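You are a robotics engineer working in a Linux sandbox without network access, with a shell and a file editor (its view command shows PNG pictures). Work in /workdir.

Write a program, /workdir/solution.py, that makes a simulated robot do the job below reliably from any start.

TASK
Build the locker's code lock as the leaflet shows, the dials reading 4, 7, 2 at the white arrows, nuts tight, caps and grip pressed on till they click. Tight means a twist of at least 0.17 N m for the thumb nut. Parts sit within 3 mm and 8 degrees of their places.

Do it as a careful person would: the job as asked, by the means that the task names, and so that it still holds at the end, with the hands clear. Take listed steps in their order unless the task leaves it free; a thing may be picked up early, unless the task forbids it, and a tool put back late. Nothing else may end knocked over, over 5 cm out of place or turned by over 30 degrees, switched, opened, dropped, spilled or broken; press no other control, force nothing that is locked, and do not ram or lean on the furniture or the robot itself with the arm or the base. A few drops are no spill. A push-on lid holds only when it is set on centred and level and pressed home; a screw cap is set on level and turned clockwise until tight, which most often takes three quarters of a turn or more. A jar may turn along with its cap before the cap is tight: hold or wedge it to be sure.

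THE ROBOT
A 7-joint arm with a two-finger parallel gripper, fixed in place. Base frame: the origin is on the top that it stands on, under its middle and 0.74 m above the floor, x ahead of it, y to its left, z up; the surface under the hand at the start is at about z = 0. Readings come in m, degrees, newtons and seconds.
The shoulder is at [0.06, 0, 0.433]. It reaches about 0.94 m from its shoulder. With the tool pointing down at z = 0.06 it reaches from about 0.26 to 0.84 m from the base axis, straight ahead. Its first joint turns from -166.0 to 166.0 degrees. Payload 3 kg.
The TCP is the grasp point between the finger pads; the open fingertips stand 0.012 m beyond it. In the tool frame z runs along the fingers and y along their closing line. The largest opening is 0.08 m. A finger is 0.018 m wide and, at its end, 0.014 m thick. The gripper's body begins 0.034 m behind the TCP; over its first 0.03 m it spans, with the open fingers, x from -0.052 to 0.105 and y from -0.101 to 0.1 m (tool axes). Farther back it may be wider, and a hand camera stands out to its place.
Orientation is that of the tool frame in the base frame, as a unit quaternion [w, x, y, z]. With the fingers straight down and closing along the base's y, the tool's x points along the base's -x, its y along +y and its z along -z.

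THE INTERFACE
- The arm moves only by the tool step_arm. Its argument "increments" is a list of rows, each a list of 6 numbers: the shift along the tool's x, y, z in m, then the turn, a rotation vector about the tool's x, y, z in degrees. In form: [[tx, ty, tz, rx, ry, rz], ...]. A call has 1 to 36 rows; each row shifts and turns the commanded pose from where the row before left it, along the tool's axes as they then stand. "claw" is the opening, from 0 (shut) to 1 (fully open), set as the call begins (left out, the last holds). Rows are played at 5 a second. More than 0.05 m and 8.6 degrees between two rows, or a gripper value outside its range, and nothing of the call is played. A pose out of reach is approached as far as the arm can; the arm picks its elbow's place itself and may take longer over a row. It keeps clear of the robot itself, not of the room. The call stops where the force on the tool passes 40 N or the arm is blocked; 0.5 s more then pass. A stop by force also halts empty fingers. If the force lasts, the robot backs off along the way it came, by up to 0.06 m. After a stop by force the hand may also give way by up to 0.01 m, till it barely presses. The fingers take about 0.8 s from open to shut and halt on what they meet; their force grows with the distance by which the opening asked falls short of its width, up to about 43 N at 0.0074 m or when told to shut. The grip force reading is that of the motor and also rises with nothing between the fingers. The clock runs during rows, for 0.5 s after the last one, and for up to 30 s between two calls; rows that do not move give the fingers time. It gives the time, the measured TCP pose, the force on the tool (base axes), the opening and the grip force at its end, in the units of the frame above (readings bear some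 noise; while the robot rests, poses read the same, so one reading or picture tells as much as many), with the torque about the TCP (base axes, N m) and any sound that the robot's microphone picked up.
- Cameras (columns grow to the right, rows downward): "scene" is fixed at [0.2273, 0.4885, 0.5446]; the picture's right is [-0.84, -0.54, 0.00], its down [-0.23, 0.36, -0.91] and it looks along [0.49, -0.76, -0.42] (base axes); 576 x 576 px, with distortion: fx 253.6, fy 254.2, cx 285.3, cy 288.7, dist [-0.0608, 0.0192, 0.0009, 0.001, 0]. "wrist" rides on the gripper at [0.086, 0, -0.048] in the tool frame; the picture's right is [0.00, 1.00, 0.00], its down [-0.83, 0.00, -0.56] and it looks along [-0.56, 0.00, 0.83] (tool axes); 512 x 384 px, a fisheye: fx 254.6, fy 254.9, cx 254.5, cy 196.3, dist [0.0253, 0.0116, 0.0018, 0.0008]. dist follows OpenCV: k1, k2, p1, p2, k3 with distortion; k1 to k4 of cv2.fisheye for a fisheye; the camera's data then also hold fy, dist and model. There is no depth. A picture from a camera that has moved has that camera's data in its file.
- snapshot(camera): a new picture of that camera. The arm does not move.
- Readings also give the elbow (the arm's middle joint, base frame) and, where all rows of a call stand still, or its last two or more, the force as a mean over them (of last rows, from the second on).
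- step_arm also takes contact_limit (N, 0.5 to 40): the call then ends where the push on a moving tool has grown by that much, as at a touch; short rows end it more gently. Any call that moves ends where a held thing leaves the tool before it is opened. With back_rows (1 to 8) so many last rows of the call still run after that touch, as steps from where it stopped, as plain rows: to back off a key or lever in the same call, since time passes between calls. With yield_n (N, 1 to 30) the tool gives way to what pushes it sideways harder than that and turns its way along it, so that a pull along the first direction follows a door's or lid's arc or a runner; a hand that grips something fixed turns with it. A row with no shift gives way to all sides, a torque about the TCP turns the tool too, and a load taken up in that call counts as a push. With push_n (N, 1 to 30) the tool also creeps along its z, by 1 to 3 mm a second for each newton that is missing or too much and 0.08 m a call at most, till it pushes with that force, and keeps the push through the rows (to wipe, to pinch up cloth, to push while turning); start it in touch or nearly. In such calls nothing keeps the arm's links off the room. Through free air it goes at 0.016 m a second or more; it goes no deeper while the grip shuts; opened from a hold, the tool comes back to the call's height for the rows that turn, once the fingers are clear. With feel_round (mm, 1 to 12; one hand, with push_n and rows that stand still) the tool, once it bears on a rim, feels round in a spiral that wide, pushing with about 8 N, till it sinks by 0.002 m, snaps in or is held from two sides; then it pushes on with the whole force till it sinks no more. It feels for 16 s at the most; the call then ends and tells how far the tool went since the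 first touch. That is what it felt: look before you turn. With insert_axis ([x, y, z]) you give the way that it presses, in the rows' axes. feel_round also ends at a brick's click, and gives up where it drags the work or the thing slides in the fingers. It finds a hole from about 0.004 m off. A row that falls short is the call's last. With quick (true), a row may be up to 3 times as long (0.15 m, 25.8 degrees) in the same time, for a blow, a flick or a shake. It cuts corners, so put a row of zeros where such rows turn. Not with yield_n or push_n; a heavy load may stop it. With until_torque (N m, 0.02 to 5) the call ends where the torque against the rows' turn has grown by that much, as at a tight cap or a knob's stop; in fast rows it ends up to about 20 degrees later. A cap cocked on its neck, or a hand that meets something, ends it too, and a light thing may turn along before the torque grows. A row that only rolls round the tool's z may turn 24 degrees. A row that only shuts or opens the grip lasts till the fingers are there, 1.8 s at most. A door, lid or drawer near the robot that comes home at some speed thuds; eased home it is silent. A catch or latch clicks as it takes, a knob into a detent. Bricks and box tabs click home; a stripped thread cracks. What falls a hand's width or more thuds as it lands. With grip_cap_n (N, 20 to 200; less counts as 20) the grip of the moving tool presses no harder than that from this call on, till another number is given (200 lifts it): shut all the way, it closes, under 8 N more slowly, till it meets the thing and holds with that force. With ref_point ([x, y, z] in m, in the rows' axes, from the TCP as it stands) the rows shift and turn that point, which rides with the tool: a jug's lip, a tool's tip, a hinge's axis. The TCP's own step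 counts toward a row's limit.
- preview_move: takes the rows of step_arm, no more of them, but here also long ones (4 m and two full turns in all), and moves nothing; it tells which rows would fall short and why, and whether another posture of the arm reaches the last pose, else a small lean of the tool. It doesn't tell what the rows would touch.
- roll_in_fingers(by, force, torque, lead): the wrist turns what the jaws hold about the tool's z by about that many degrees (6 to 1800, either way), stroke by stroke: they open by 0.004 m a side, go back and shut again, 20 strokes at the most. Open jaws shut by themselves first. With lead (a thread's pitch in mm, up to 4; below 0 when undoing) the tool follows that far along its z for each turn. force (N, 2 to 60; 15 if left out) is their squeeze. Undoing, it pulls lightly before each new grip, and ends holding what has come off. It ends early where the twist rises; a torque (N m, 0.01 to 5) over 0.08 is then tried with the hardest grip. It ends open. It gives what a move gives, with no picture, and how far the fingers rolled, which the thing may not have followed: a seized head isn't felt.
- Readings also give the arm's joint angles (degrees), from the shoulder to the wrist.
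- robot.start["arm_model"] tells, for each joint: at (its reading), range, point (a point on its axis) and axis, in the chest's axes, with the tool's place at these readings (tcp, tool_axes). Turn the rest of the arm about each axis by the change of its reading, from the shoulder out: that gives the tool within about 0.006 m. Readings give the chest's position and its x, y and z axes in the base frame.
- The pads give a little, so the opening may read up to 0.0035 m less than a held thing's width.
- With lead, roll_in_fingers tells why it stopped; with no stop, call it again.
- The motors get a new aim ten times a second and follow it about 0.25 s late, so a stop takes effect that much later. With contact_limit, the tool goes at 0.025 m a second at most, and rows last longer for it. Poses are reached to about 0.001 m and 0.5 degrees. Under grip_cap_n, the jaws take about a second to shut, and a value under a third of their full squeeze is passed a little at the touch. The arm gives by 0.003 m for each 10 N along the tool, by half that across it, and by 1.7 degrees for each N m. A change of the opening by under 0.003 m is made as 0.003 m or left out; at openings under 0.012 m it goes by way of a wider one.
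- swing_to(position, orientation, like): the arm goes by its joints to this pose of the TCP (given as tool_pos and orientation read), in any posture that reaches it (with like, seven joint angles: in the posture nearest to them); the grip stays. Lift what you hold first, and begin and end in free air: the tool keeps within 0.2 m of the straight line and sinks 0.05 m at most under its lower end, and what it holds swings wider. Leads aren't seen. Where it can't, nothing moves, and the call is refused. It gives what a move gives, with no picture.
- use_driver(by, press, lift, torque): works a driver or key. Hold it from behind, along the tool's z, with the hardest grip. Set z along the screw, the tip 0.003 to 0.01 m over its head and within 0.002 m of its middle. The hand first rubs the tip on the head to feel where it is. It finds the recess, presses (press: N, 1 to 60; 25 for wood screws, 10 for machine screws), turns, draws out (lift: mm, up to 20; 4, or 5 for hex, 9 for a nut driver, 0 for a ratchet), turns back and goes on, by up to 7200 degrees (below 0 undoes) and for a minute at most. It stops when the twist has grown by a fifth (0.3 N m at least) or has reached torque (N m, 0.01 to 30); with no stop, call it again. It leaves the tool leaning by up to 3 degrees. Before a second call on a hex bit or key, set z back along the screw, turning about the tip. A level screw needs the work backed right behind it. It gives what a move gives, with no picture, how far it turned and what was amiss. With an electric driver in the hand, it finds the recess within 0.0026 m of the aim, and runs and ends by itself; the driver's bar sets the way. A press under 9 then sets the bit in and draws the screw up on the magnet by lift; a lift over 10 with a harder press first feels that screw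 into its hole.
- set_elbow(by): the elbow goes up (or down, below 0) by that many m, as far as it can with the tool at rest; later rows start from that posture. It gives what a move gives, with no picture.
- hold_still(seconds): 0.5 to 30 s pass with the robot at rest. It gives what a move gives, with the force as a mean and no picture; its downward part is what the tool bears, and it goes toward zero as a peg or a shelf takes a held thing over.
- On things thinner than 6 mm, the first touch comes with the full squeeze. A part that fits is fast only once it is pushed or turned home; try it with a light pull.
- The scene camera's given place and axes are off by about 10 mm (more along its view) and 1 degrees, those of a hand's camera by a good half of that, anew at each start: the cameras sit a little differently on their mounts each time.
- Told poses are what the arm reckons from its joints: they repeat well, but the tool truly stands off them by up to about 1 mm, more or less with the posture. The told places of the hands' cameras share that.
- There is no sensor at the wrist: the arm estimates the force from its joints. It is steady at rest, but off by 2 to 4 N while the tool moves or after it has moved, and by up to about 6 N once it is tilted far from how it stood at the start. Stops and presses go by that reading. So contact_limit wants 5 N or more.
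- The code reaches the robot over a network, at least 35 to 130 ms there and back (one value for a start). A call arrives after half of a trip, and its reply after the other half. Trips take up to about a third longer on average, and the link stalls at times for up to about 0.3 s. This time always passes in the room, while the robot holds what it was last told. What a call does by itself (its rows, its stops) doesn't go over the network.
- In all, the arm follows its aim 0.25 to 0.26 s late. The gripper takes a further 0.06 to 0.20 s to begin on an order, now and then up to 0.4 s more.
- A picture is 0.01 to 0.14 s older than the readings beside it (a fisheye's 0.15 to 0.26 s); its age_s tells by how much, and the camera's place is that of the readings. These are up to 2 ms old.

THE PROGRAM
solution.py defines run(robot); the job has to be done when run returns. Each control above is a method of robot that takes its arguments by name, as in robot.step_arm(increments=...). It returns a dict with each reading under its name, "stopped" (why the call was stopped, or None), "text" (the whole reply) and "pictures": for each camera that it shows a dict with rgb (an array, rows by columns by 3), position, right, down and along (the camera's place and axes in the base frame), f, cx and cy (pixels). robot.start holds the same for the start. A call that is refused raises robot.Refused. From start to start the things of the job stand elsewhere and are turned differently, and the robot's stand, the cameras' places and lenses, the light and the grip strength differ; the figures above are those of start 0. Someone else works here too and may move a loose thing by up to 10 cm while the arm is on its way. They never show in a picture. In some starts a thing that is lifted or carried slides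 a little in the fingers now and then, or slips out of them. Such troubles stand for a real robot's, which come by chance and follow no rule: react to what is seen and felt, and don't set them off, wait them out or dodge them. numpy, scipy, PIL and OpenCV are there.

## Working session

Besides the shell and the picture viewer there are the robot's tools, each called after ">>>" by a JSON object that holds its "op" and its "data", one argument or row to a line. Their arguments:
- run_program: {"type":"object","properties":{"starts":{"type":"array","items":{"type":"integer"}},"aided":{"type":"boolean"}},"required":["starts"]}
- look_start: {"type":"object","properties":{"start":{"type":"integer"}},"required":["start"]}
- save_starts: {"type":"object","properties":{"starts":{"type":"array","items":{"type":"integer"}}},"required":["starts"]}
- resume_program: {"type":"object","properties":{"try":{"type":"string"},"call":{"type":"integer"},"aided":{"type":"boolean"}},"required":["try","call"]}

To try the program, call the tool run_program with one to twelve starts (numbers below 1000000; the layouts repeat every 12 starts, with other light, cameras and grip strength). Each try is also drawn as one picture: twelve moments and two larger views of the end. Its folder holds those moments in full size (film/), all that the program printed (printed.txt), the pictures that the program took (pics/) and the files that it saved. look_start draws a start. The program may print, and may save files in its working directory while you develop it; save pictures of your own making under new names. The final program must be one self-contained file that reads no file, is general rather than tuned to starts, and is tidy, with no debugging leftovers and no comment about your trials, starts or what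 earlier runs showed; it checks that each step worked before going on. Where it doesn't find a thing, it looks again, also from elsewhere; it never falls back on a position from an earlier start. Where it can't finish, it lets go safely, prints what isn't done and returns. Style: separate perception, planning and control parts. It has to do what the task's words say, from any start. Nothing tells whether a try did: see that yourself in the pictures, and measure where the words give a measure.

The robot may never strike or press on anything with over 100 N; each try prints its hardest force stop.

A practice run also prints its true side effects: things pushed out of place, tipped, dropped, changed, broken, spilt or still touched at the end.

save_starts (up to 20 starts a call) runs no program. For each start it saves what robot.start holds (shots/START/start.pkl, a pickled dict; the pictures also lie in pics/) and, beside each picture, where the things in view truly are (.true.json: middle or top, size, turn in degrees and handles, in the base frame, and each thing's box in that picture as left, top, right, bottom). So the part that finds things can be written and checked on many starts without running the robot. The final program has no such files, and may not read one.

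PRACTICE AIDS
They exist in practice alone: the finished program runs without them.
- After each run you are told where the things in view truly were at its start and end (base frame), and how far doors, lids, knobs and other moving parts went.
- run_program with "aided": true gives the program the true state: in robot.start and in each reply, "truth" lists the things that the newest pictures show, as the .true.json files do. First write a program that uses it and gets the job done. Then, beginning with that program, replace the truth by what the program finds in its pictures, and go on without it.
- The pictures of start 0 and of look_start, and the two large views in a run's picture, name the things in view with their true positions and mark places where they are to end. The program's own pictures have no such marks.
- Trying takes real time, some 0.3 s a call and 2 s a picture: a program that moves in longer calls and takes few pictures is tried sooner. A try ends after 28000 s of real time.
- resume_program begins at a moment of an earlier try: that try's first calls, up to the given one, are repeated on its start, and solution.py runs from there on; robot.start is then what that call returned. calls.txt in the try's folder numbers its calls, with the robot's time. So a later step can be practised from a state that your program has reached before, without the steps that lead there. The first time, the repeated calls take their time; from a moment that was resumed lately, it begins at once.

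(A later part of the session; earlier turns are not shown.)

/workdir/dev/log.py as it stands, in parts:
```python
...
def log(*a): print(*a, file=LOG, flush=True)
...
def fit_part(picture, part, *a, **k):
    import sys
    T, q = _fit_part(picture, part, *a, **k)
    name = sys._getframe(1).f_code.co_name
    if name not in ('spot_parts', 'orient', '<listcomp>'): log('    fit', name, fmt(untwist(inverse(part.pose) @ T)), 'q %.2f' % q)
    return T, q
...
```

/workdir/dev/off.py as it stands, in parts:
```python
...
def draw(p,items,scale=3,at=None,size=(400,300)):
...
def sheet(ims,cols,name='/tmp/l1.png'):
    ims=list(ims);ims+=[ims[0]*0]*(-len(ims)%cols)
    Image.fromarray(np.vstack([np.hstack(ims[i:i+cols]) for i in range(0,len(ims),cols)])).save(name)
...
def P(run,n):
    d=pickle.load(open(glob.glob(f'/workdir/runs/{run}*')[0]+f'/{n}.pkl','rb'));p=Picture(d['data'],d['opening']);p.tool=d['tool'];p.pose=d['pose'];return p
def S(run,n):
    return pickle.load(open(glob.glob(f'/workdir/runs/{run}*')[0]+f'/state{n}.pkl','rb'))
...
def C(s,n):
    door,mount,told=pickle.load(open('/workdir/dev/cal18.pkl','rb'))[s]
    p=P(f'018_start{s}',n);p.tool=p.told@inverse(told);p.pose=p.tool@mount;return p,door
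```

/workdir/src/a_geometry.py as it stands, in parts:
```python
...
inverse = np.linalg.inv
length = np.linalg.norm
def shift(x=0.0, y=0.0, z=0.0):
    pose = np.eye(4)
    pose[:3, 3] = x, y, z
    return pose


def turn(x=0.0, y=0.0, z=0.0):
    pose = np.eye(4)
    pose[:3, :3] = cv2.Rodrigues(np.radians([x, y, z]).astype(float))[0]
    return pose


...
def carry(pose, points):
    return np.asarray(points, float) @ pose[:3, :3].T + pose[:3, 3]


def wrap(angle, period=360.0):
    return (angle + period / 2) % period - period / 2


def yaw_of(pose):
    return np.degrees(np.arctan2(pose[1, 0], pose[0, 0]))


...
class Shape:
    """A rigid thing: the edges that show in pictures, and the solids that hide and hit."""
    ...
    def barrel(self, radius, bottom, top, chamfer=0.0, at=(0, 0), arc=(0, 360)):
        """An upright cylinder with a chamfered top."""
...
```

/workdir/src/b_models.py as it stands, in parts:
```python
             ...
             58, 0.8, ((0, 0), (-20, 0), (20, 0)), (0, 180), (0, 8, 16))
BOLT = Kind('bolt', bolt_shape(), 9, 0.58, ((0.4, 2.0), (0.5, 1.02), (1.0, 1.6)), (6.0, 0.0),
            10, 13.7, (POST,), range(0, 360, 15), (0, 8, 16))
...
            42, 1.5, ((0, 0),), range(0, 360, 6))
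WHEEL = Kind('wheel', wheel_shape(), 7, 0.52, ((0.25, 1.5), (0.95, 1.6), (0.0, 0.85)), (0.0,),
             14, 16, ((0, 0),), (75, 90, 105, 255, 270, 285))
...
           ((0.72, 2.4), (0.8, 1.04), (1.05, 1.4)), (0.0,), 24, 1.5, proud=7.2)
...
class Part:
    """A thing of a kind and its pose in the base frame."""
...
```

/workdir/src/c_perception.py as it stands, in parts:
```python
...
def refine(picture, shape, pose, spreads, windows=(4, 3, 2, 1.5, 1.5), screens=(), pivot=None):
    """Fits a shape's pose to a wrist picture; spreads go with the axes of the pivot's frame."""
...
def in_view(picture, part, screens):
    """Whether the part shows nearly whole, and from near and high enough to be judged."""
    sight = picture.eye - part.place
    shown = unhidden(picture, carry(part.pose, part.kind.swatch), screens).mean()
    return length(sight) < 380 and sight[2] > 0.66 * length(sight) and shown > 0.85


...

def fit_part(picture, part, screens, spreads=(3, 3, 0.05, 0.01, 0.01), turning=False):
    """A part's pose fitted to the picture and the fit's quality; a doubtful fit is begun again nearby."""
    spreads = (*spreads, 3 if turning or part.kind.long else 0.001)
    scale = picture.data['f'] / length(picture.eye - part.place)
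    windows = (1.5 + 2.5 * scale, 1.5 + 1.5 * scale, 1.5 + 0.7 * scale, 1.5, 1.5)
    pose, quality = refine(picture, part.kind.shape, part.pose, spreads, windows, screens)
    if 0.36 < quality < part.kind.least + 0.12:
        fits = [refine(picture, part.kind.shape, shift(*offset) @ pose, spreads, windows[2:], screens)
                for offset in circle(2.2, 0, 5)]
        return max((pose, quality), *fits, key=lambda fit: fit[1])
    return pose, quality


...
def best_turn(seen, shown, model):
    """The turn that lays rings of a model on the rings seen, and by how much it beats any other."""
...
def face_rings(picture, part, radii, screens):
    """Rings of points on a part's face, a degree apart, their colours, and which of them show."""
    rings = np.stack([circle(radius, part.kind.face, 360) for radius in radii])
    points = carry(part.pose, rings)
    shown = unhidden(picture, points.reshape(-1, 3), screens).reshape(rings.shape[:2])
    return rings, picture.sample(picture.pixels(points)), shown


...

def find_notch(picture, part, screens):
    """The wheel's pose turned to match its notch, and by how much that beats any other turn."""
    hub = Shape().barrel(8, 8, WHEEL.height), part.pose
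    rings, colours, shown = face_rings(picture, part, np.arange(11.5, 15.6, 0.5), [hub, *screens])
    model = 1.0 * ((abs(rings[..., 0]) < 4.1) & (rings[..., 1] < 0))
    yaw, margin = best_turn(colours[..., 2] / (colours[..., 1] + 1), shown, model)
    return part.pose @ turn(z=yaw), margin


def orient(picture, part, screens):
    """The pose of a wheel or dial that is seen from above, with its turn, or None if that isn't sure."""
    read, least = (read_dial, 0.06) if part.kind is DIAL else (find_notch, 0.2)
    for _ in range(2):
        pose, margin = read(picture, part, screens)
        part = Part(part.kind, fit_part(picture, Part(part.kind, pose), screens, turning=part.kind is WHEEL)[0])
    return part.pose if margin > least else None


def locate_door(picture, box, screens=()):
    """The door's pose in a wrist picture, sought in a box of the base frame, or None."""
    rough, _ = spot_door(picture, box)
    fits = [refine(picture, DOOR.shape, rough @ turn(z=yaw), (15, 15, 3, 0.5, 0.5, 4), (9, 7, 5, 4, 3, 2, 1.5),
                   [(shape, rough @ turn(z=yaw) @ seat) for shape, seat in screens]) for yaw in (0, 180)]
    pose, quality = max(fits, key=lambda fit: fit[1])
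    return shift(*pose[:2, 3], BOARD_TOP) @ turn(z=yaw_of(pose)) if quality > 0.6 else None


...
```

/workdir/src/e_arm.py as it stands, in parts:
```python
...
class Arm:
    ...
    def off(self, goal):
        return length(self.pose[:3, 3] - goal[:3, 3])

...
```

>>> {"op": "run_program", "data": {
  "starts": [22]
}}

```text
start 22: the program ran to its end; ended at 371 s after 196 calls; force stops 1, the hardest at 40 N; side effects: none; picture: runs/019_start22/film.png
truly, at the start (base frame, m): small locker door middle [0.459, 0.072, 0.042], turned -134.0 degrees; lock bolt middle [0.765, 0.213, 0.035], turned -134.0 degrees; lock cover middle [0.387, -0.221, 0.024], turned -134.0 degrees; notched wheel middle [0.563, 0.236, 0.029], turned -84.0 degrees; number dial middle [0.369, -0.106, 0.018], turned -114.0 degrees; notched wheel middle [0.613, 0.187, 0.029], turned -169.0 degrees; number dial middle [0.32, -0.156, 0.018], turned 146.0 degrees; notched wheel middle [0.663, 0.139, 0.029], turned -34.0 degrees; number dial middle [0.271, -0.206, 0.018], turned -4.0 degrees; dial cap middle [0.315, -0.053, 0.019], turned -134.0 degrees; dial cap middle [0.273, -0.096, 0.019], turned -134.0 degrees; dial cap middle [0.231, -0.139, 0.019], turned -134.0 degrees; thumb nut middle [0.676, 0.238, 0.019], turned -134.0 degrees; thumb nut middle [0.721, 0.284, 0.019], turned -134.0 degrees; bolt grip middle [0.626, 0.286, 0.021], turned -134.0 degrees; cream work board middle [0.48, 0.051, 0.01], turned -134.0 degrees
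truly, at the end (base frame, m): small locker door middle [0.457, 0.072, 0.042], turned -134.0 degrees; lock bolt middle [0.432, 0.096, 0.046], turned -134.0 degrees; lock cover middle [0.387, -0.221, 0.024], turned -134.0 degrees; notched wheel middle [0.569, 0.23, 0.029], turned -112.0 degrees; number dial middle [0.369, -0.106, 0.018], turned -114.0 degrees; notched wheel middle [0.493, 0.107, 0.046], turned -133.0 degrees; number dial middle [0.32, -0.156, 0.018], turned 146.0 degrees; notched wheel middle [0.663, 0.139, 0.029], turned -34.0 degrees; number dial middle [0.271, -0.206, 0.018], turned -4.0 degrees; dial cap middle [0.315, -0.053, 0.019], turned -134.0 degrees; dial cap middle [0.273, -0.096, 0.019], turned -134.0 degrees; thumb nut middle [0.676, 0.238, 0.019], turned -134.0 degrees; thumb nut middle [0.721, 0.284, 0.019], turned -134.0 degrees; bolt grip middle [0.626, 0.287, 0.021], turned -134.0 degrees; cream work board middle [0.48, 0.051, 0.01], turned -134.0 degrees; code lock leaflet middle [0.753, -0.081, 0.133], turned -135.0 degrees
the left wheel: the left wheel does not sit right
the left wheel: the turn of the wheel could not be read
the left wheel: the left wheel would not go in
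the left wheel: the left wheel would not go in
CRASH Traceback (most recent call last):
  File "solution.py", line 1536, in run
    try: _run(robot)
         ~~~~^^^^^^^
  File "solution.py", line 1455, in run
    job.build()
    ~~~~~~~~~^^
  File "solution.py", line 1449, in build
    raise Setback(step.name)
<run_path>.Setback: the left wheel
```

```bash
cd /workdir && cut -c1-220 runs/019_start22/log.txt | head -75
```

```text
  pic 1 find_door
  pic 2 find_door
  pic 3 find_door
  pic 4 find_door
  pic 5 find_door
  pic 6 find_door
  pic 7 find_door
  pic 8 survey
    gone [] new ['wheel(-190 30 -0)', 'wheel(-190 -41 -0)', 'grip(-270 -31 -0)']
  pic 9 survey
    gone [] new ['bolt(-315 122 6)', 'wheel(-189 100 -0)', 'thumb nut(-269 40 -0)', 'thumb nut(-335 40 -0)']
  pic 10 survey
    gone [] new ['dial(190 59 0)', 'cover(260 154 8)', 'dial(330 59 0)', 'dial(260 59 0)', 'cap(310 -17 -0)', 'cap(250 -17 -0)', 'cap(189 -17 -0)']
STEP 0 the bolt call~23 t 50.5
  pic 11 inspect
  pic 12 grasp
    fit grasp -0.1 0.2 0.1 -0.0 0.0 0.2 q 0.82
    sink 6.0 err 0.8 -0.9 -0.4 F 0.7 0.3 0.7 
  pic 13 aim
    see_held 0.2 -0.4 -0.1 0.1 -0.7 0.3 q 0.86
    see_door -0.0 -0.4 0.1 -0.2 0.1 -0.0 q 0.87
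    !! t86 stopped in row 7: the force on the tool changed by as much as was asked; the commanded pose now lies on the row's line, as far along as the tool got [] op 9.5 at 422.0 71.8 54.5
    sink 6.0 err -0.5 -0.5 2.6 F 0.2 0.6 -0.8 stop
  pic 14 confirm
    see_door -0.2 0.3 -0.5 -0.2 -0.1 0.0 q 0.89
    fit confirm 0.9 0.5 -0.2 -0.0 0.0 -0.2 q 0.80
STEP 1 the left wheel call~42 t 92.7
  pic 15 inspect
    orient -0.2 -0.1 -0.0 0.0 0.0 -35.1
  pic 16 grasp
    fit grasp -0.5 -0.8 -0.2 -0.0 0.0 -0.0 q 0.72
    sink 6.0 err 0.7 0.7 -0.4 F -0.9 0.6 0.6 
  pic 17 aim
    see_held -0.0 -0.6 0.3 0.2 -1.4 -0.1 q 0.63
    see_door 0.3 -0.1 0.4 -0.1 -0.1 -0.0 q 0.82
    !! t116 stopped in row 5: the force on the tool changed by as much as was asked; the commanded pose now lies on the row's line, as far along as the tool got [] op 14.1 at 494.8 107.2 91.6
    sink 6.0 err -0.0 0.1 36.8 F -2.6 1.5 -1.0 stop
    sink 12.0 err -0.4 0.3 1.6 F -5.3 1.9 5.2 
  pic 18 confirm
    see_door -0.2 0.2 -0.5 -0.1 -0.2 0.0 q 0.88
    fit confirm -0.2 -0.2 -0.1 -0.0 0.0 0.0 q 0.80
    orient -0.0 0.0 -0.0 -0.0 0.0 -7.6
  SETBACK the left wheel does not sit right
STEP 1 the left wheel call~63 t 129.4
  pic 19 inspect
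    orient False
  pic 20 inspect
    gone ['thumb nut(-270 40 0)'] new []
    orient False
  SETBACK the turn of the wheel could not be read
STEP 1 the left wheel call~70 t 148.4
  pic 21 inspect
    orient False
  pic 22 inspect
    orient -0.0 0.0 -0.0 0.0 -0.0 50.0
  pic 23 grasp
    fit grasp -0.4 0.3 -0.1 0.0 -0.0 0.0 q 0.75
    sink 6.0 err 0.3 -0.2 -0.3 F -1.3 1.1 0.7 
  pic 24 aim
    see_held -0.1 -0.1 0.1 0.0 -1.5 -0.4 q 0.72
    see_door 0.4 0.7 0.3 0.2 -0.1 -0.1 q 0.79
    !! t178 stopped in row 6: the force on the tool changed by as much as was asked; the commanded pose now lies on the row's line, as far along as the tool got [] op 13.7 at 495.4 106.9 89.5
    sink 6.0 err 0.5 -0.1 34.7 F -1.5 0.4 1.2 stop
    !! t180 stopped in row 3: the force on the tool changed by as much as was asked; the commanded pose now lies on the row's line, as far along as the tool got [] op 13.7 at 495.5 106.8 89.5
    sink 12.0 err 0.6 -0.2 34.7 F -0.8 0.3 0.5 stop
    !! t182 stopped in row 3: the force on the tool changed by as much as was asked; the commanded pose now lies on the row's line, as far along as the tool got [] op 13.7 at 495.2 106.7 89.6
    sink 6.0 err 0.3 -0.3 34.8 F -0.8 0.5 1.3 stop
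    !! t184 stopped in row 3: the force on the tool changed by as much as was asked; the commanded pose now lies on the row's line, as far along as the tool got [] op 13.7 at 495.2 106.7 89.7
    sink 6.0 err 0.3 -0.3 34.9 F -0.7 0.0 1.4 stop
    !! t186 stopped in row 3: the force on the tool changed by as much as was asked; the commanded pose now lies on the row's line, as far along as the tool got [] op 13.7 at 495.2 107.1 89.8
    sink 6.0 err 0.4 0.1 35.0 F 0.6 -1.1 1.0 stop
    !! t189 stopped in row 3: the force on the tool changed by as much as was asked; the commanded pose now lies on the row's line, as far along as the tool got [] op 13.7 at 494.9 106.9 89.7
    sink 6.0 err -0.0 -0.1 34.9 F 0.6 -2.0 0.7 stop
    !! t200 stopped in row 12: it sank and bears again, or is held from two sides; the commanded pose is now the measured one [] op 13.7 at 494.6 107.7 89.8
    push 12.0 {'feel_round': 3} -0.3 0.8 0.1 F -0.5 -0.8 2.1
```

```bash
cd /workdir && cat > /tmp/a.py <<'E'
exec(open('/workdir/dev/off.py').read())
st=S('019',1);board=st[2];door=st[3]
ims=[]
for n,xy in ((18,(-50,2,17)),(19,(-190,-40,0)),(20,(-190,-40,0)),(21,(-190,-40,0))):
    p=P('019','p%d'%n);T=door@shift(*xy);part=Part(WHEEL,T);part.pose,q=fit_part(p,part,[])
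    T2,m=find_notch(p,part,[]);print(n,q,m,wrap(yaw_of(T2)-yaw_of(door)),carry(inverse(T),p.eye))
    ims.append(draw(p,[(WHEEL.shape,T2)],3.5,carry(T2,(0,0,7)),(300,300)))
p=P('019','p20');ims.append(cv2.resize(p.data['rgb'],(400,300))[:,50:350])
p=P('019','p17');ims.append(cv2.resize(p.data['rgb'],(400,300))[:,50:350])
sheet(ims,3)
E
python3 /tmp/a.py
```

```text
18 0.7671389220761821 0.6036128351394667 4.643515865154768e-07 [ -1.26   3.57 146.02]
19 0.6481405411255735 0.05643557135284133 47.00000002861799 [ -2.15   4.37 145.81]
20 0.6543752947802949 0.029010814048478883 6.999999869152532 [ -0.27  -4.11 145.08]
21 0.6529562899422049 0.006037066630686594 8.99999994068645 [  0.9   -6.14 145.46]
```

View /tmp/l1.png

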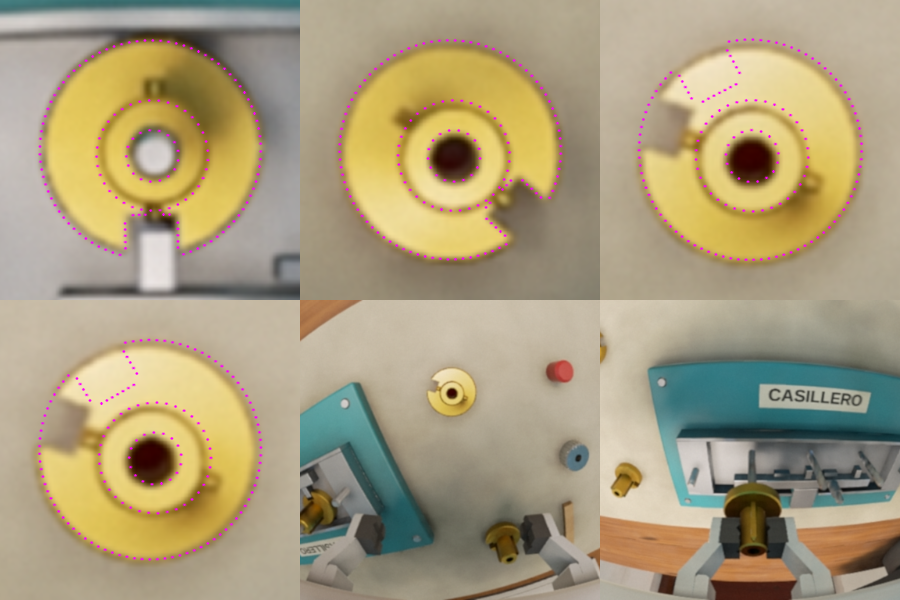

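```bash
cd /workdir && python3 - <<'E'
s=open('src/c_perception.py').read()
old=s[s.index("def find_notch"):s.index("def locate_door")]
new='''def find_notch(picture, part, screens):
    """The wheel's pose turned to match its notch, and by how much that beats any other turn."""
    hub = Shape().barrel(8, 8, WHEEL.height), part.pose
    rings, colours, shown = face_rings(picture, part, np.arange(11.5, 15.6, 0.5), [hub, *screens])
    yellow = np.log(np.maximum(colours[..., :2].mean(2) - colours[..., 2], 0) + 0.15 * colours.mean())
    notch = 1.0 * ((abs(rings[..., 0]) < 4.1) & (rings[..., 1] < 0))
    yaw, margin = best_turn(-yellow, shown, notch - cv2.blur(notch, (41, 1), borderType=cv2.BORDER_REPLICATE))
    return part.pose @ turn(z=yaw), margin


def orient(picture, part, screens):
    """The pose of a wheel or dial that is seen from above, with its turn, or None if that isn't sure."""
    read, least = (read_dial, 0.06) if part.kind is DIAL else (find_notch, 0.15)
    rough, _ = read(picture, part, screens)
    pose, margin = read(picture, Part(part.kind, fit_part(picture, Part(part.kind, rough), screens)[0]), screens)
    return pose if margin > least else None


'''
s=s.replace(old,new)
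s=s.replace("spreads=(3, 3, 0.05, 0.01, 0.01), turning=False","spreads=(3, 3, 0.05, 0.01, 0.01)").replace("3 if turning or part.kind.long","3 if part.kind.long")
open('src/c_perception.py','w').write(s)
s=open('src/b_models.py').read()
s=s.replace("((0.72, 2.4), (0.8, 1.04), (1.05, 1.4))","((0.4, 2.4), (0.5, 1.15), (0.9, 1.8))").replace("((0.4, 2.0), (0.5, 1.02), (1.0, 1.6))","((0.3, 2.4), (0.5, 1.15), (0.9, 1.8))").replace("(0.95, 1.6), (0.0, 0.85))","(0.85, 1.6), (0.0, 0.92))")
open('src/b_models.py','w').write(s)
E
cat > /tmp/a.py <<'E'
exec(open('/workdir/dev/off.py').read())
st=S('019',1);board=st[2];door=st[3]
cases=[(P('019','p%d'%n),door@shift(*xy)@turn(z=yaw)) for n,xy,yaw in ((15,(-190,30,0),-35),(18,(-50,2,17),1),(19,(-190,-40,0),50),(20,(-190,-40,0),50),(21,(-190,-40,0),50),(22,(-190,-40,0),50))]
for s in range(12,24):
    p,door=C(s,'near2');cases.append((p,door@shift(-190,30)@turn(z=-35)))
for p,T in cases:
    part=Part(WHEEL,T@shift(1,-1)@turn(z=77));part.pose,q=fit_part(p,part,[])
    if not in_view(p,part,[]):continue
    d=p.eye-T[:3,3];T1,m=find_notch(p,part,[]);T2=orient(p,part,[])
    T3=T2 is not None and refine(p,WHEEL.shape,T2,(1,1,.05,.01,.01,2),(2,1.5,1.5))[0]
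    print('slant %.0f m %.2f'%(np.degrees(np.arctan2(length(d[:2]),d[2])),m),round(wrap(yaw_of(T1)-yaw_of(T))),T2 is not None and (round(wrap(yaw_of(T2)-yaw_of(T))),round(wrap(yaw_of(T3)-yaw_of(T)),1)))
E
python3 /tmp/a.py
```

```text
slant 2 m 0.49 0 (0, np.float64(-0.0))
slant 1 m 0.47 0 (0, np.float64(0.3))
slant 2 m 0.46 0 (-1, np.float64(-1.3))
slant 2 m 0.18 1 (1, np.float64(1.2))
slant 2 m 0.24 1 (1, np.float64(0.9))
slant 2 m 0.58 0 (0, np.float64(0.1))
slant 3 m 0.38 1 (1, np.float64(1.5))
slant 6 m 0.28 0 (0, np.float64(-0.2))
slant 5 m 0.49 0 (0, np.float64(0.1))
slant 8 m 0.26 -1 (-2, np.float64(-1.4))
slant 5 m 0.53 0 (0, np.float64(-0.1))
slant 5 m 0.49 1 (1, np.float64(0.6))
slant 4 m 0.39 0 (0, np.float64(0.3))
slant 5 m 0.37 0 (0, np.float64(0.1))
slant 5 m 0.32 0 (1, np.float64(0.8))
slant 5 m 0.58 0 (0, np.float64(-0.1))
slant 8 m 0.62 0 (0, np.float64(-0.5))
slant 6 m 0.52 0 (0, np.float64(0.1))
```

```bash
cd /workdir && ls && wc -l src/*.py dev/*.py && cat build.sh
```

```text
build.sh
dev
pics
runs
shots
solution.py
src
start0
   210 src/a_geometry.py
   171 src/b_models.py
   450 src/c_perception.py
   247 src/d_planning.py
    83 src/e_arm.py
   294 src/f_job.py
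    46 dev/base.py
    27 dev/cam.py
    39 dev/e1.py
   127 dev/fit.py
    83 dev/log.py
    32 dev/off.py
   166 dev/p1.py
    14 dev/x1.py
    39 dev/x2.py
     8 dev/x3.py
    23 dev/x4.py
    23 dev/x5.py
    27 dev/x6.py
    29 dev/x7.py
  2138 total
#!/bin/bash
# build.sh [extra dev file]
cd /workdir; cat src/[a-z]_*.py $@ > solution.py
```

```bash
cd /workdir && cat src/a_geometry.py src/b_models.py
```

```text
"""Builds the locker's code lock as its leaflet shows.

Lengths are in mm and angles in degrees; a pose is a 4 x 4 matrix. The door's frame has its
origin under the door's middle, on the work board, x along the row of dials and -y towards
the bolt's tongue. A part's frame has its origin in the middle of its underside.
"""
import itertools

import cv2
import numpy as np
from scipy.spatial.transform import Rotation

CODE = (4, 7, 2)


class Setback(Exception):
    """Something did not go as planned."""


# ============================================================================ geometry

inverse = np.linalg.inv
length = np.linalg.norm


def shift(x=0.0, y=0.0, z=0.0):
    pose = np.eye(4)
    pose[:3, 3] = x, y, z
    return pose


def turn(x=0.0, y=0.0, z=0.0):
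    pose = np.eye(4)
    pose[:3, :3] = cv2.Rodrigues(np.radians([x, y, z]).astype(float))[0]
    return pose


def twist(values):
    """The pose for a shift followed by a rotation vector."""
    return shift(*values[:3]) @ turn(*values[3:])


def untwist(pose):
    return np.r_[pose[:3, 3], Rotation.from_matrix(pose[:3, :3]).as_rotvec(degrees=True)]


def carry(pose, points):
    return np.asarray(points, float) @ pose[:3, :3].T + pose[:3, 3]


def wrap(angle, period=360.0):
    return (angle + period / 2) % period - period / 2


def yaw_of(pose):
    return np.degrees(np.arctan2(pose[1, 0], pose[0, 0]))


def tilt_of(pose):
    return np.degrees(np.arccos(np.clip(pose[2, 2], -1, 1)))


def levelled(pose):
    return shift(*pose[:3, 3]) @ turn(z=yaw_of(pose))


def circle(radius, z=0.0, count=24, start=0.0, end=360.0):
    angles = np.radians(start + (end - start) * (np.arange(count) + 0.5) / count)
    return np.c_[radius * np.cos(angles), radius * np.sin(angles), np.full(count, z)]


def grid(x0, x1, y0, y1, step, z=0.0):
    return np.array([(x, y, z) for x in np.arange(x0, x1 + 1e-6, step) for y in np.arange(y0, y1 + 1e-6, step)])


def rectangle(x0, x1, y0, y1):
    return [(x0, y0), (x1, y0), (x1, y1), (x0, y1), (x0, y0)]


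class Shape:
    """A rigid thing: the edges that show in pictures, and the solids that hide and hit."""

    def __init__(self, spacing=1.2):
        self.spacing = spacing
        self.points = np.zeros((0, 3))
        self.tangents = np.zeros((0, 3))
        self.faces = np.zeros((0, 2, 3))
        self.sharp = np.zeros(0, bool)
        self.blocks = []
        self.barrels = []

    def _add(self, points, tangents, one_face, other_face, sharp):
        faces = np.stack([np.broadcast_to(face, points.shape) for face in (one_face, other_face)], 1)
        self.points = np.vstack([self.points, points])
        self.tangents = np.vstack([self.tangents, np.broadcast_to(tangents, points.shape)])
        self.faces = np.vstack([self.faces, faces])
        self.sharp = np.r_[self.sharp, [sharp] * len(points)]

    def _between(self, start, end):
        start, end = np.array(start, float), np.array(end, float)
        span = length(end - start)
        count = max(1, round(span / self.spacing))
        margin = min(0.8 / span, 0.3)
        along = margin + (1 - 2 * margin) * (np.arange(count)[:, None] + 0.5) / count
        return start + (end - start) * along, (end - start) / span

    def line(self, corners, face):
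        """Edges in a face whose outward normal is given."""
        for start, end in zip(corners[:-1], corners[1:]):
            self._add(*self._between(start, end), face, face, True)
        return self

    def outline(self, corners, z, bottom=None, sharp=True):
        """The edges of a level face, anticlockwise, and the foot of the walls under it."""
        for start, end in zip(corners[:-1], corners[1:]):
            points, tangent = self._between((*start, z), (*end, z))
            wall = (tangent[1], -tangent[0], 0)
            self._add(points, tangent, wall, (0, 0, 1), sharp)
            if bottom is not None:
                self._add(points + (0, 0, bottom - z), tangent, wall, (0, 0, -1), False)
        return self

    def ring(self, radius, z, at=(0, 0), slopes=((0, 1), (0, 1)), sharp=True, arc=(0, 360)):
        """A circular edge; slopes are the normals (outward, upward) of its two faces."""
        count = max(12, round(np.radians(arc[1] - arc[0]) * radius / self.spacing))
        outward = circle(1, 0, count, *arc)
        faces = [outward * out + (0, 0, up) for out, up in slopes]
        self._add(outward * radius + (*at, z), np.cross((0, 0, 1), outward), *faces, sharp)
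        return self

    def barrel(self, radius, bottom, top, chamfer=0.0, at=(0, 0), arc=(0, 360)):
        """An upright cylinder with a chamfered top."""
        self.barrels.append((*at, radius, bottom, top - chamfer))
        self.ring(radius, bottom, at, ((1, 0), (0, -1)), False, arc)
        if chamfer:
            self.ring(radius, top - chamfer, at, ((1, 0), (1, 1)), False, arc)
            return self.ring(radius - chamfer, top, at, ((1, 1), (0, 1)), False, arc)
        return self.ring(radius, top, at, ((1, 0), (0, 1)), True, arc)

    def block(self, x0, x1, y0, y1, z0, z1):
        self.blocks.append((np.array([x0, y0, z0], float), np.array([x1, y1, z1], float)))
        return self

    def edges(self, eye):
        """Points and directions of the edges that show from the eye."""
        facing = np.einsum('nfk,nk->nf', self.faces, eye - self.points) > 0
        shown = np.where(self.sharp, facing.any(1), facing[:, 0] != facing[:, 1])
        points, tangents = [self.points[shown]], [self.tangents[shown]]
        for x, y, radius, bottom, top in self.barrels:
            distance = np.hypot(eye[0] - x, eye[1] - y)
            if distance < 2 * radius:
                continue
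            for side in (-1, 1):
                angle = np.arctan2(eye[1] - y, eye[0] - x) + side * np.arccos(radius / distance)
                foot = x + radius * np.cos(angle), y + radius * np.sin(angle)
                line, tangent = self._between((*foot, bottom), (*foot, top))
                points.append(line)
                tangents.append(np.broadcast_to(tangent, line.shape))
        points, tangents = np.vstack(points), np.vstack(tangents)
        seen = ~self.hides(eye, points, -0.3)
        return points[seen], tangents[seen]

    def hides(self, eye, points, grow):
        """Which points lie behind the solids, grown by a margin, as seen from the eye."""
        rays = eye - points
        rays = np.where(np.abs(rays) < 1e-9, 1e-9, rays)
        hidden = np.zeros(len(points), bool)
        for low, high in self.blocks:
            one, other = (low - grow - points) / rays, (high + grow - points) / rays
            enter, leave = np.minimum(one, other).max(1), np.maximum(one, other).min(1)
            hidden |= np.maximum(enter, 0) < np.minimum(leave, 1)
        for x, y, radius, bottom, top in self.barrels:
            offsets = points[:, :2] - (x, y)
            a = (rays[:, :2] ** 2).sum(1)
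            b = (offsets * rays[:, :2]).sum(1)
            root = np.sqrt(np.maximum(b * b - a * ((offsets ** 2).sum(1) - (radius + grow) ** 2), 0))
            one, other = (bottom - grow - points[:, 2]) / rays[:, 2], (top + grow - points[:, 2]) / rays[:, 2]
            enter = np.maximum((-b - root) / a, np.minimum(one, other))
            leave = np.minimum((-b + root) / a, np.maximum(one, other))
            hidden |= np.maximum(enter, 0) < np.minimum(leave, 1)
        return hidden

    def distance(self, points):
        """How far each point lies outside the solids (below zero: inside)."""
        nearest = np.full(len(points), np.inf)
        beyond = [np.maximum(low - points, points - high) for low, high in self.blocks]
        for x, y, radius, bottom, top in self.barrels:
            beyond.append(np.c_[np.hypot(points[:, 0] - x, points[:, 1] - y) - radius,
                                np.maximum(bottom - points[:, 2], points[:, 2] - top)])
        for gaps in beyond:
            nearest = np.minimum(nearest, length(np.maximum(gaps, 0), axis=1) + np.minimum(gaps.max(1), 0))
        return nearest

    def tops(self, spacing):
        """Points along the upper edges of the solids, and more thinly over their upper faces."""
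        def steps(low, high, step):
            return np.linspace(low, high, 1 + int(np.ceil((high - low) / step)))

        points = [circle(radius * share, top, max(8, int(6 * radius * share / spacing))) + (x, y, 0)
                  for x, y, radius, _, top in self.barrels for share in (1.0, 0.5)]
        for (x0, y0, _), (x1, y1, top) in self.blocks:
            for xs, ys in ((steps(x0, x1, spacing), (y0, y1)), ((x0, x1), steps(y0, y1, spacing)),
                           (steps(x0, x1, 3 * spacing), steps(y0, y1, 3 * spacing))):
                points.append(list(itertools.product(xs, ys, [top])))
        return np.vstack(points)

    def corners(self):
        return np.array([corner for low, high in self.blocks for corner in itertools.product(*zip(low, high))])


# ============================================================================ the things

CASE_FLOOR, CASE_TOP, COVER_TOP, STUD_TOP, HUB_TOP, PIN_TOP = 17.0, 29.5, 37.5, 49.0, 50.0, 60.0
PINS = [(-50.0, 2.0), (0.0, 2.0), (50.0, 2.0)]
STUDS = [(-96.0, -7.0), (96.0, -7.0)]
POST = (25.0, 8.7)
POST_TOP, POST_SHOULDER = 33.0, 22.5
BOARD, BOARD_TOP = (-420.0, 420.0, -135.0, 195.0), 12.0
FINGER_TIP, FINGER_HALF_WIDTH, FULL_OPENING = 12.0, 9.0, 80.0


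def door_shape():
    shape = Shape(3.0).block(-129, 129, -74, 74, 0, 13.5)
    shape.outline(rectangle(-129.8, 129.8, -74.7, 74.7), 12.6, bottom=0, sharp=False)
    shape.outline(rectangle(-45, 45, 41, 59), 14.3)
    shape.outline([(-13, -37), (-13, -34), (-84, -34), (-84, 20), (84, 20), (84, -34), (13, -34),
                   (13, -37), (108, -37), (108, 23), (-108, 23), (-108, -37), (-13, -37)], CASE_TOP)
    shape.line([(x, y, CASE_FLOOR) for x, y in rectangle(-84, 84, -34, 20)[1:]], (0, 0, 1))
    shape.block(-108, 108, -37, 23, 13.5, CASE_FLOOR)
    for wall in ((-108, -13, -37, -34), (13, 108, -37, -34), (-108, 108, 20, 23),
                 (-108, -84, -37, 23), (84, 108, -37, 23)):
        shape.block(*wall, CASE_FLOOR, CASE_TOP)
    for pin in PINS:
        shape.barrel(3, CASE_FLOOR, PIN_TOP, 1, pin)
    for stud in STUDS:
        shape.barrel(3, CASE_TOP, STUD_TOP, 1, stud)
    return shape


def bolt_shape():
    shape = Shape(1.6).block(-66, 66, 3.7, 13.7, 0, 9).block(-12, 12, -24, 3.7, 0, 9)
    shape.outline([(-12, 3.7), (-12, -24), (12, -24), (12, 3.7), (66, 3.7), (66, 13.7), (-66, 13.7),
                   (-66, 3.7), (-12, 3.7)], 9, bottom=0)
    for x, _ in PINS:
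        shape.block(x - 3, x + 3, 13.7, 23.6, 0, 7)
        shape.outline([(x + 3, 14.5), (x + 3, 23.6), (x - 3, 23.6), (x - 3, 14.5)], 7)
    return shape.barrel(5, 9, POST_SHOULDER, 0, POST).barrel(3.5, POST_SHOULDER, POST_TOP, 1, POST)


def wheel_shape():
    shape = Shape().barrel(17, 0, 7, arc=(-75, 255)).barrel(7, 7, 33, 0.8).ring(3.25, 33)
    shape.outline([(-4.1, -16.5), (-4.1, -10), (4.1, -10), (4.1, -16.5)], 7)
    return shape.block(-1.2, 1.2, -9.1, 9.1, 7, 31)


def cover_shape():
    shape = Shape(2.2).block(-108, 108, -29, 29, 0, 8)
    shape.outline(rectangle(-108, 108, -29, 29), 8, bottom=0).outline(rectangle(19, 31, -26, -11), 8)
    for x, _ in PINS:
        shape.ring(10, 8, (x, 10))
        shape.outline([(x - 4.8, -23.2), (x + 4.8, -23.2), (x, -11.8), (x - 4.8, -23.2)], 8)
    for x, _ in STUDS:
        shape.ring(3.4, 8, (x, 1))
    return shape


def dial_shape():
    shape = Shape().barrel(21, 0, 10.5)
    for digit in range(10):
        slot = carry(turn(z=36 * digit), [(-1.6, -7.3, 10.5), (-1.6, -9.9, 10.5), (1.6, -9.9, 10.5), (1.6, -7.3, 10.5)])
        shape.line(slot, (0, 0, 1))
    return shape


def finger_shape(opening):
    """The fingers in the tool's frame, with the edges of the pads that face the camera."""
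    shape = Shape()
    for side in (-1, 1):
        inner, back, outer = (side * (opening / 2 + depth) for depth in (0.0, 9.3, 14.3))
        shape.line([(9, inner, 9.4), (9, outer, 9.4), (9, outer, -6)], (1, 0, 0))
        shape.line([(9, back, 8), (9, back, -6)], (1, 0, 0))
        for near, far, top, bottom in ((0, 14, -8.5, 9.1), (9, 20, -16, -8), (12, 26, -36, -16)):
            shape.block(-9, 8.8, *sorted((side * (opening / 2 + near), side * (opening / 2 + far))), top, bottom)
    return shape


def hand_shape(opening):
    """The room that the hand takes up, in the tool's frame."""
    shape = Shape()
    for side in (-1, 1):
        for near, far, top, bottom in ((0, 14.5, -6, FINGER_TIP), (3, 21, -14, -6), (8, 29, -34, -14)):
            shape.block(-FINGER_HALF_WIDTH, FINGER_HALF_WIDTH,
                        *sorted((side * (opening / 2 + near), side * (opening / 2 + far))), top, bottom)
    shape.block(-20, 20, -95, 95, -42, -34).block(-24, 24, -101, 101, -60, -42).block(-32, 32, -103, 103, -100, -60)
    shape.block(-53, -30, -20, 20, -88, -45).block(72, 112, -15, 15, -85, -38).block(30, 80, -8, 8, -112, -65)
    return shape.barrel(55, -260, -100)


class Kind:
    """One kind of thing.

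    It is found by its level face at the height face, lying at one of the heights rests, when
    the share least of its edges shows and its lightness, redness and blueness lie within tints.
    The jaws close across width, on one of the places grasp_at, with their tips at the height
    tips and the hand at one of the headings and leans. A part without headings is round.
    """

    def __init__(self, name, shape, face, least=0.5, tints=(), rests=(0.0,),
                 width=0.0, tips=0.0, grasp_at=((0, 0),), headings=(), leans=(0,), proud=0.0):
        self.name, self.shape, self.face, self.least, self.tints, self.rests = name, shape, face, least, tints, rests
        self.width, self.tips, self.grasp_at, self.headings, self.leans = width, tips, grasp_at, headings, leans
        self.proud, self.round = proud, not headings
        self.lowest_tips = min(tips, 2.5) if self.round else tips
        self.tops = shape.tops(4.0)
        self.foot = self.tops * (1, 1, 0)
        self.height = self.tops[:, 2].max()
        self.radius = length(self.tops[:, :2], axis=1).max()
        self.long = self.radius > 50
        cells = grid(-self.radius, self.radius, -self.radius, self.radius, 6.0 if self.long else 2.0, face)
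        self.swatch = cells[shape.distance(cells - (0, 0, face - 3)) < -2]


DOOR = Kind('door', door_shape(), 13.5)
COVER = Kind('cover', cover_shape(), 8, 0.7, ((0, 0.75), (0.7, 1.15), (0.85, 1.5)), (8.0, 0.0),
             58, 0.8, ((0, 0), (-20, 0), (20, 0)), (0, 180), (0, 8, 16))
BOLT = Kind('bolt', bolt_shape(), 9, 0.58, ((0.3, 2.4), (0.5, 1.15), (0.9, 1.8)), (6.0, 0.0),
            10, 13.7, (POST,), range(0, 360, 15), (0, 8, 16))
DIAL = Kind('dial', dial_shape(), 10.5, 0.58, ((0.7, 2.0), (0.86, 1.06), (1.0, 1.3)), (0.0,),
            42, 1.5, ((0, 0),), range(0, 360, 6))
WHEEL = Kind('wheel', wheel_shape(), 7, 0.52, ((0.25, 1.5), (0.85, 1.6), (0.0, 0.92)), (0.0,),
             14, 16, ((0, 0),), (75, 90, 105, 255, 270, 285))
NUT = Kind('thumb nut', Shape().barrel(12.2, 0, 12, 1.1).ring(3.15, 12), 12, 0.45,
           ((0.4, 2.4), (0.5, 1.15), (0.9, 1.8)), (0.0,), 24, 1.5, proud=7.2)
CAP = Kind('cap', Shape().barrel(10.15, 0, 11.8, 1.3), 11.5, 0.7, ((0, 0.85), (0.88, 1.12), (0.98, 1.3)), (0.0,), 20, 2.0, proud=2.0)
GRIP = Kind('grip', Shape().barrel(7.9, 0, 16.1, 1.3), 15.8, 0.7, ((0.3, 1.3), (1.15, 9.0), (0.92, 1.4)), (0.0,), 16, 9.7, proud=2.0)
KINDS = (COVER, BOLT, WHEEL, DIAL, NUT, CAP, GRIP)
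BATTENS = {BOLT: Kind('battens', Shape().block(-60, 60, -46, 22, 0, 6), 6),
           COVER: Kind('battens', Shape().block(-80, 80, -37, 37, 0, 8), 8)}


class Part:
    """A thing of a kind and its pose in the base frame."""

    def __init__(self, kind, pose):
        self.kind, self.pose = kind, pose

    @property
    def place(self):
        return self.pose[:3, 3]

    def overlaps(self, other):
        """Whether the two things take up the same ground."""
        for one, two in ((self, other), (other, self)):
            points = carry(inverse(one.pose) @ two.pose, two.kind.swatch) * (1, 1, 0) + (0, 0, 3)
            if (one.kind.shape.distance(points) < -1).mean() > 0.1:
                return True
        return False


class Step:
    """A step of the leaflet: a part of a kind goes to its seat on the door, entering at a height."""

    def __init__(self, name, kind, seat, entry):
        self.name, self.kind, self.seat = name, kind, seat
        self.rise = entry - seat[2, 3]


BOLT_SEAT = shift(0, -35, CASE_FLOOR)
SIDES = ('left', 'middle', 'right')
STEPS = [
    Step('the bolt', BOLT, BOLT_SEAT, CASE_TOP),
    *(Step(f'the {side} wheel', WHEEL, shift(*pin, CASE_FLOOR), PIN_TOP) for side, pin in zip(SIDES, PINS)),
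    Step('the cover', COVER, shift(0, -8, CASE_TOP), HUB_TOP),
    *(Step(f'the {side} nut', NUT, shift(*stud, COVER_TOP), STUD_TOP) for side, stud in zip(SIDES[::2], STUDS)),
    *(Step(f'the {side} dial', DIAL, shift(*pin, COVER_TOP) @ turn(z=-36 * digit), HUB_TOP)
      for side, pin, digit in zip(SIDES, PINS, CODE)),
    *(Step(f'the {side} cap', CAP, shift(*pin, HUB_TOP), PIN_TOP) for side, pin in zip(SIDES, PINS)),
    Step('the grip', GRIP, BOLT_SEAT @ shift(*POST, POST_SHOULDER), CASE_FLOOR + POST_TOP),
]
```

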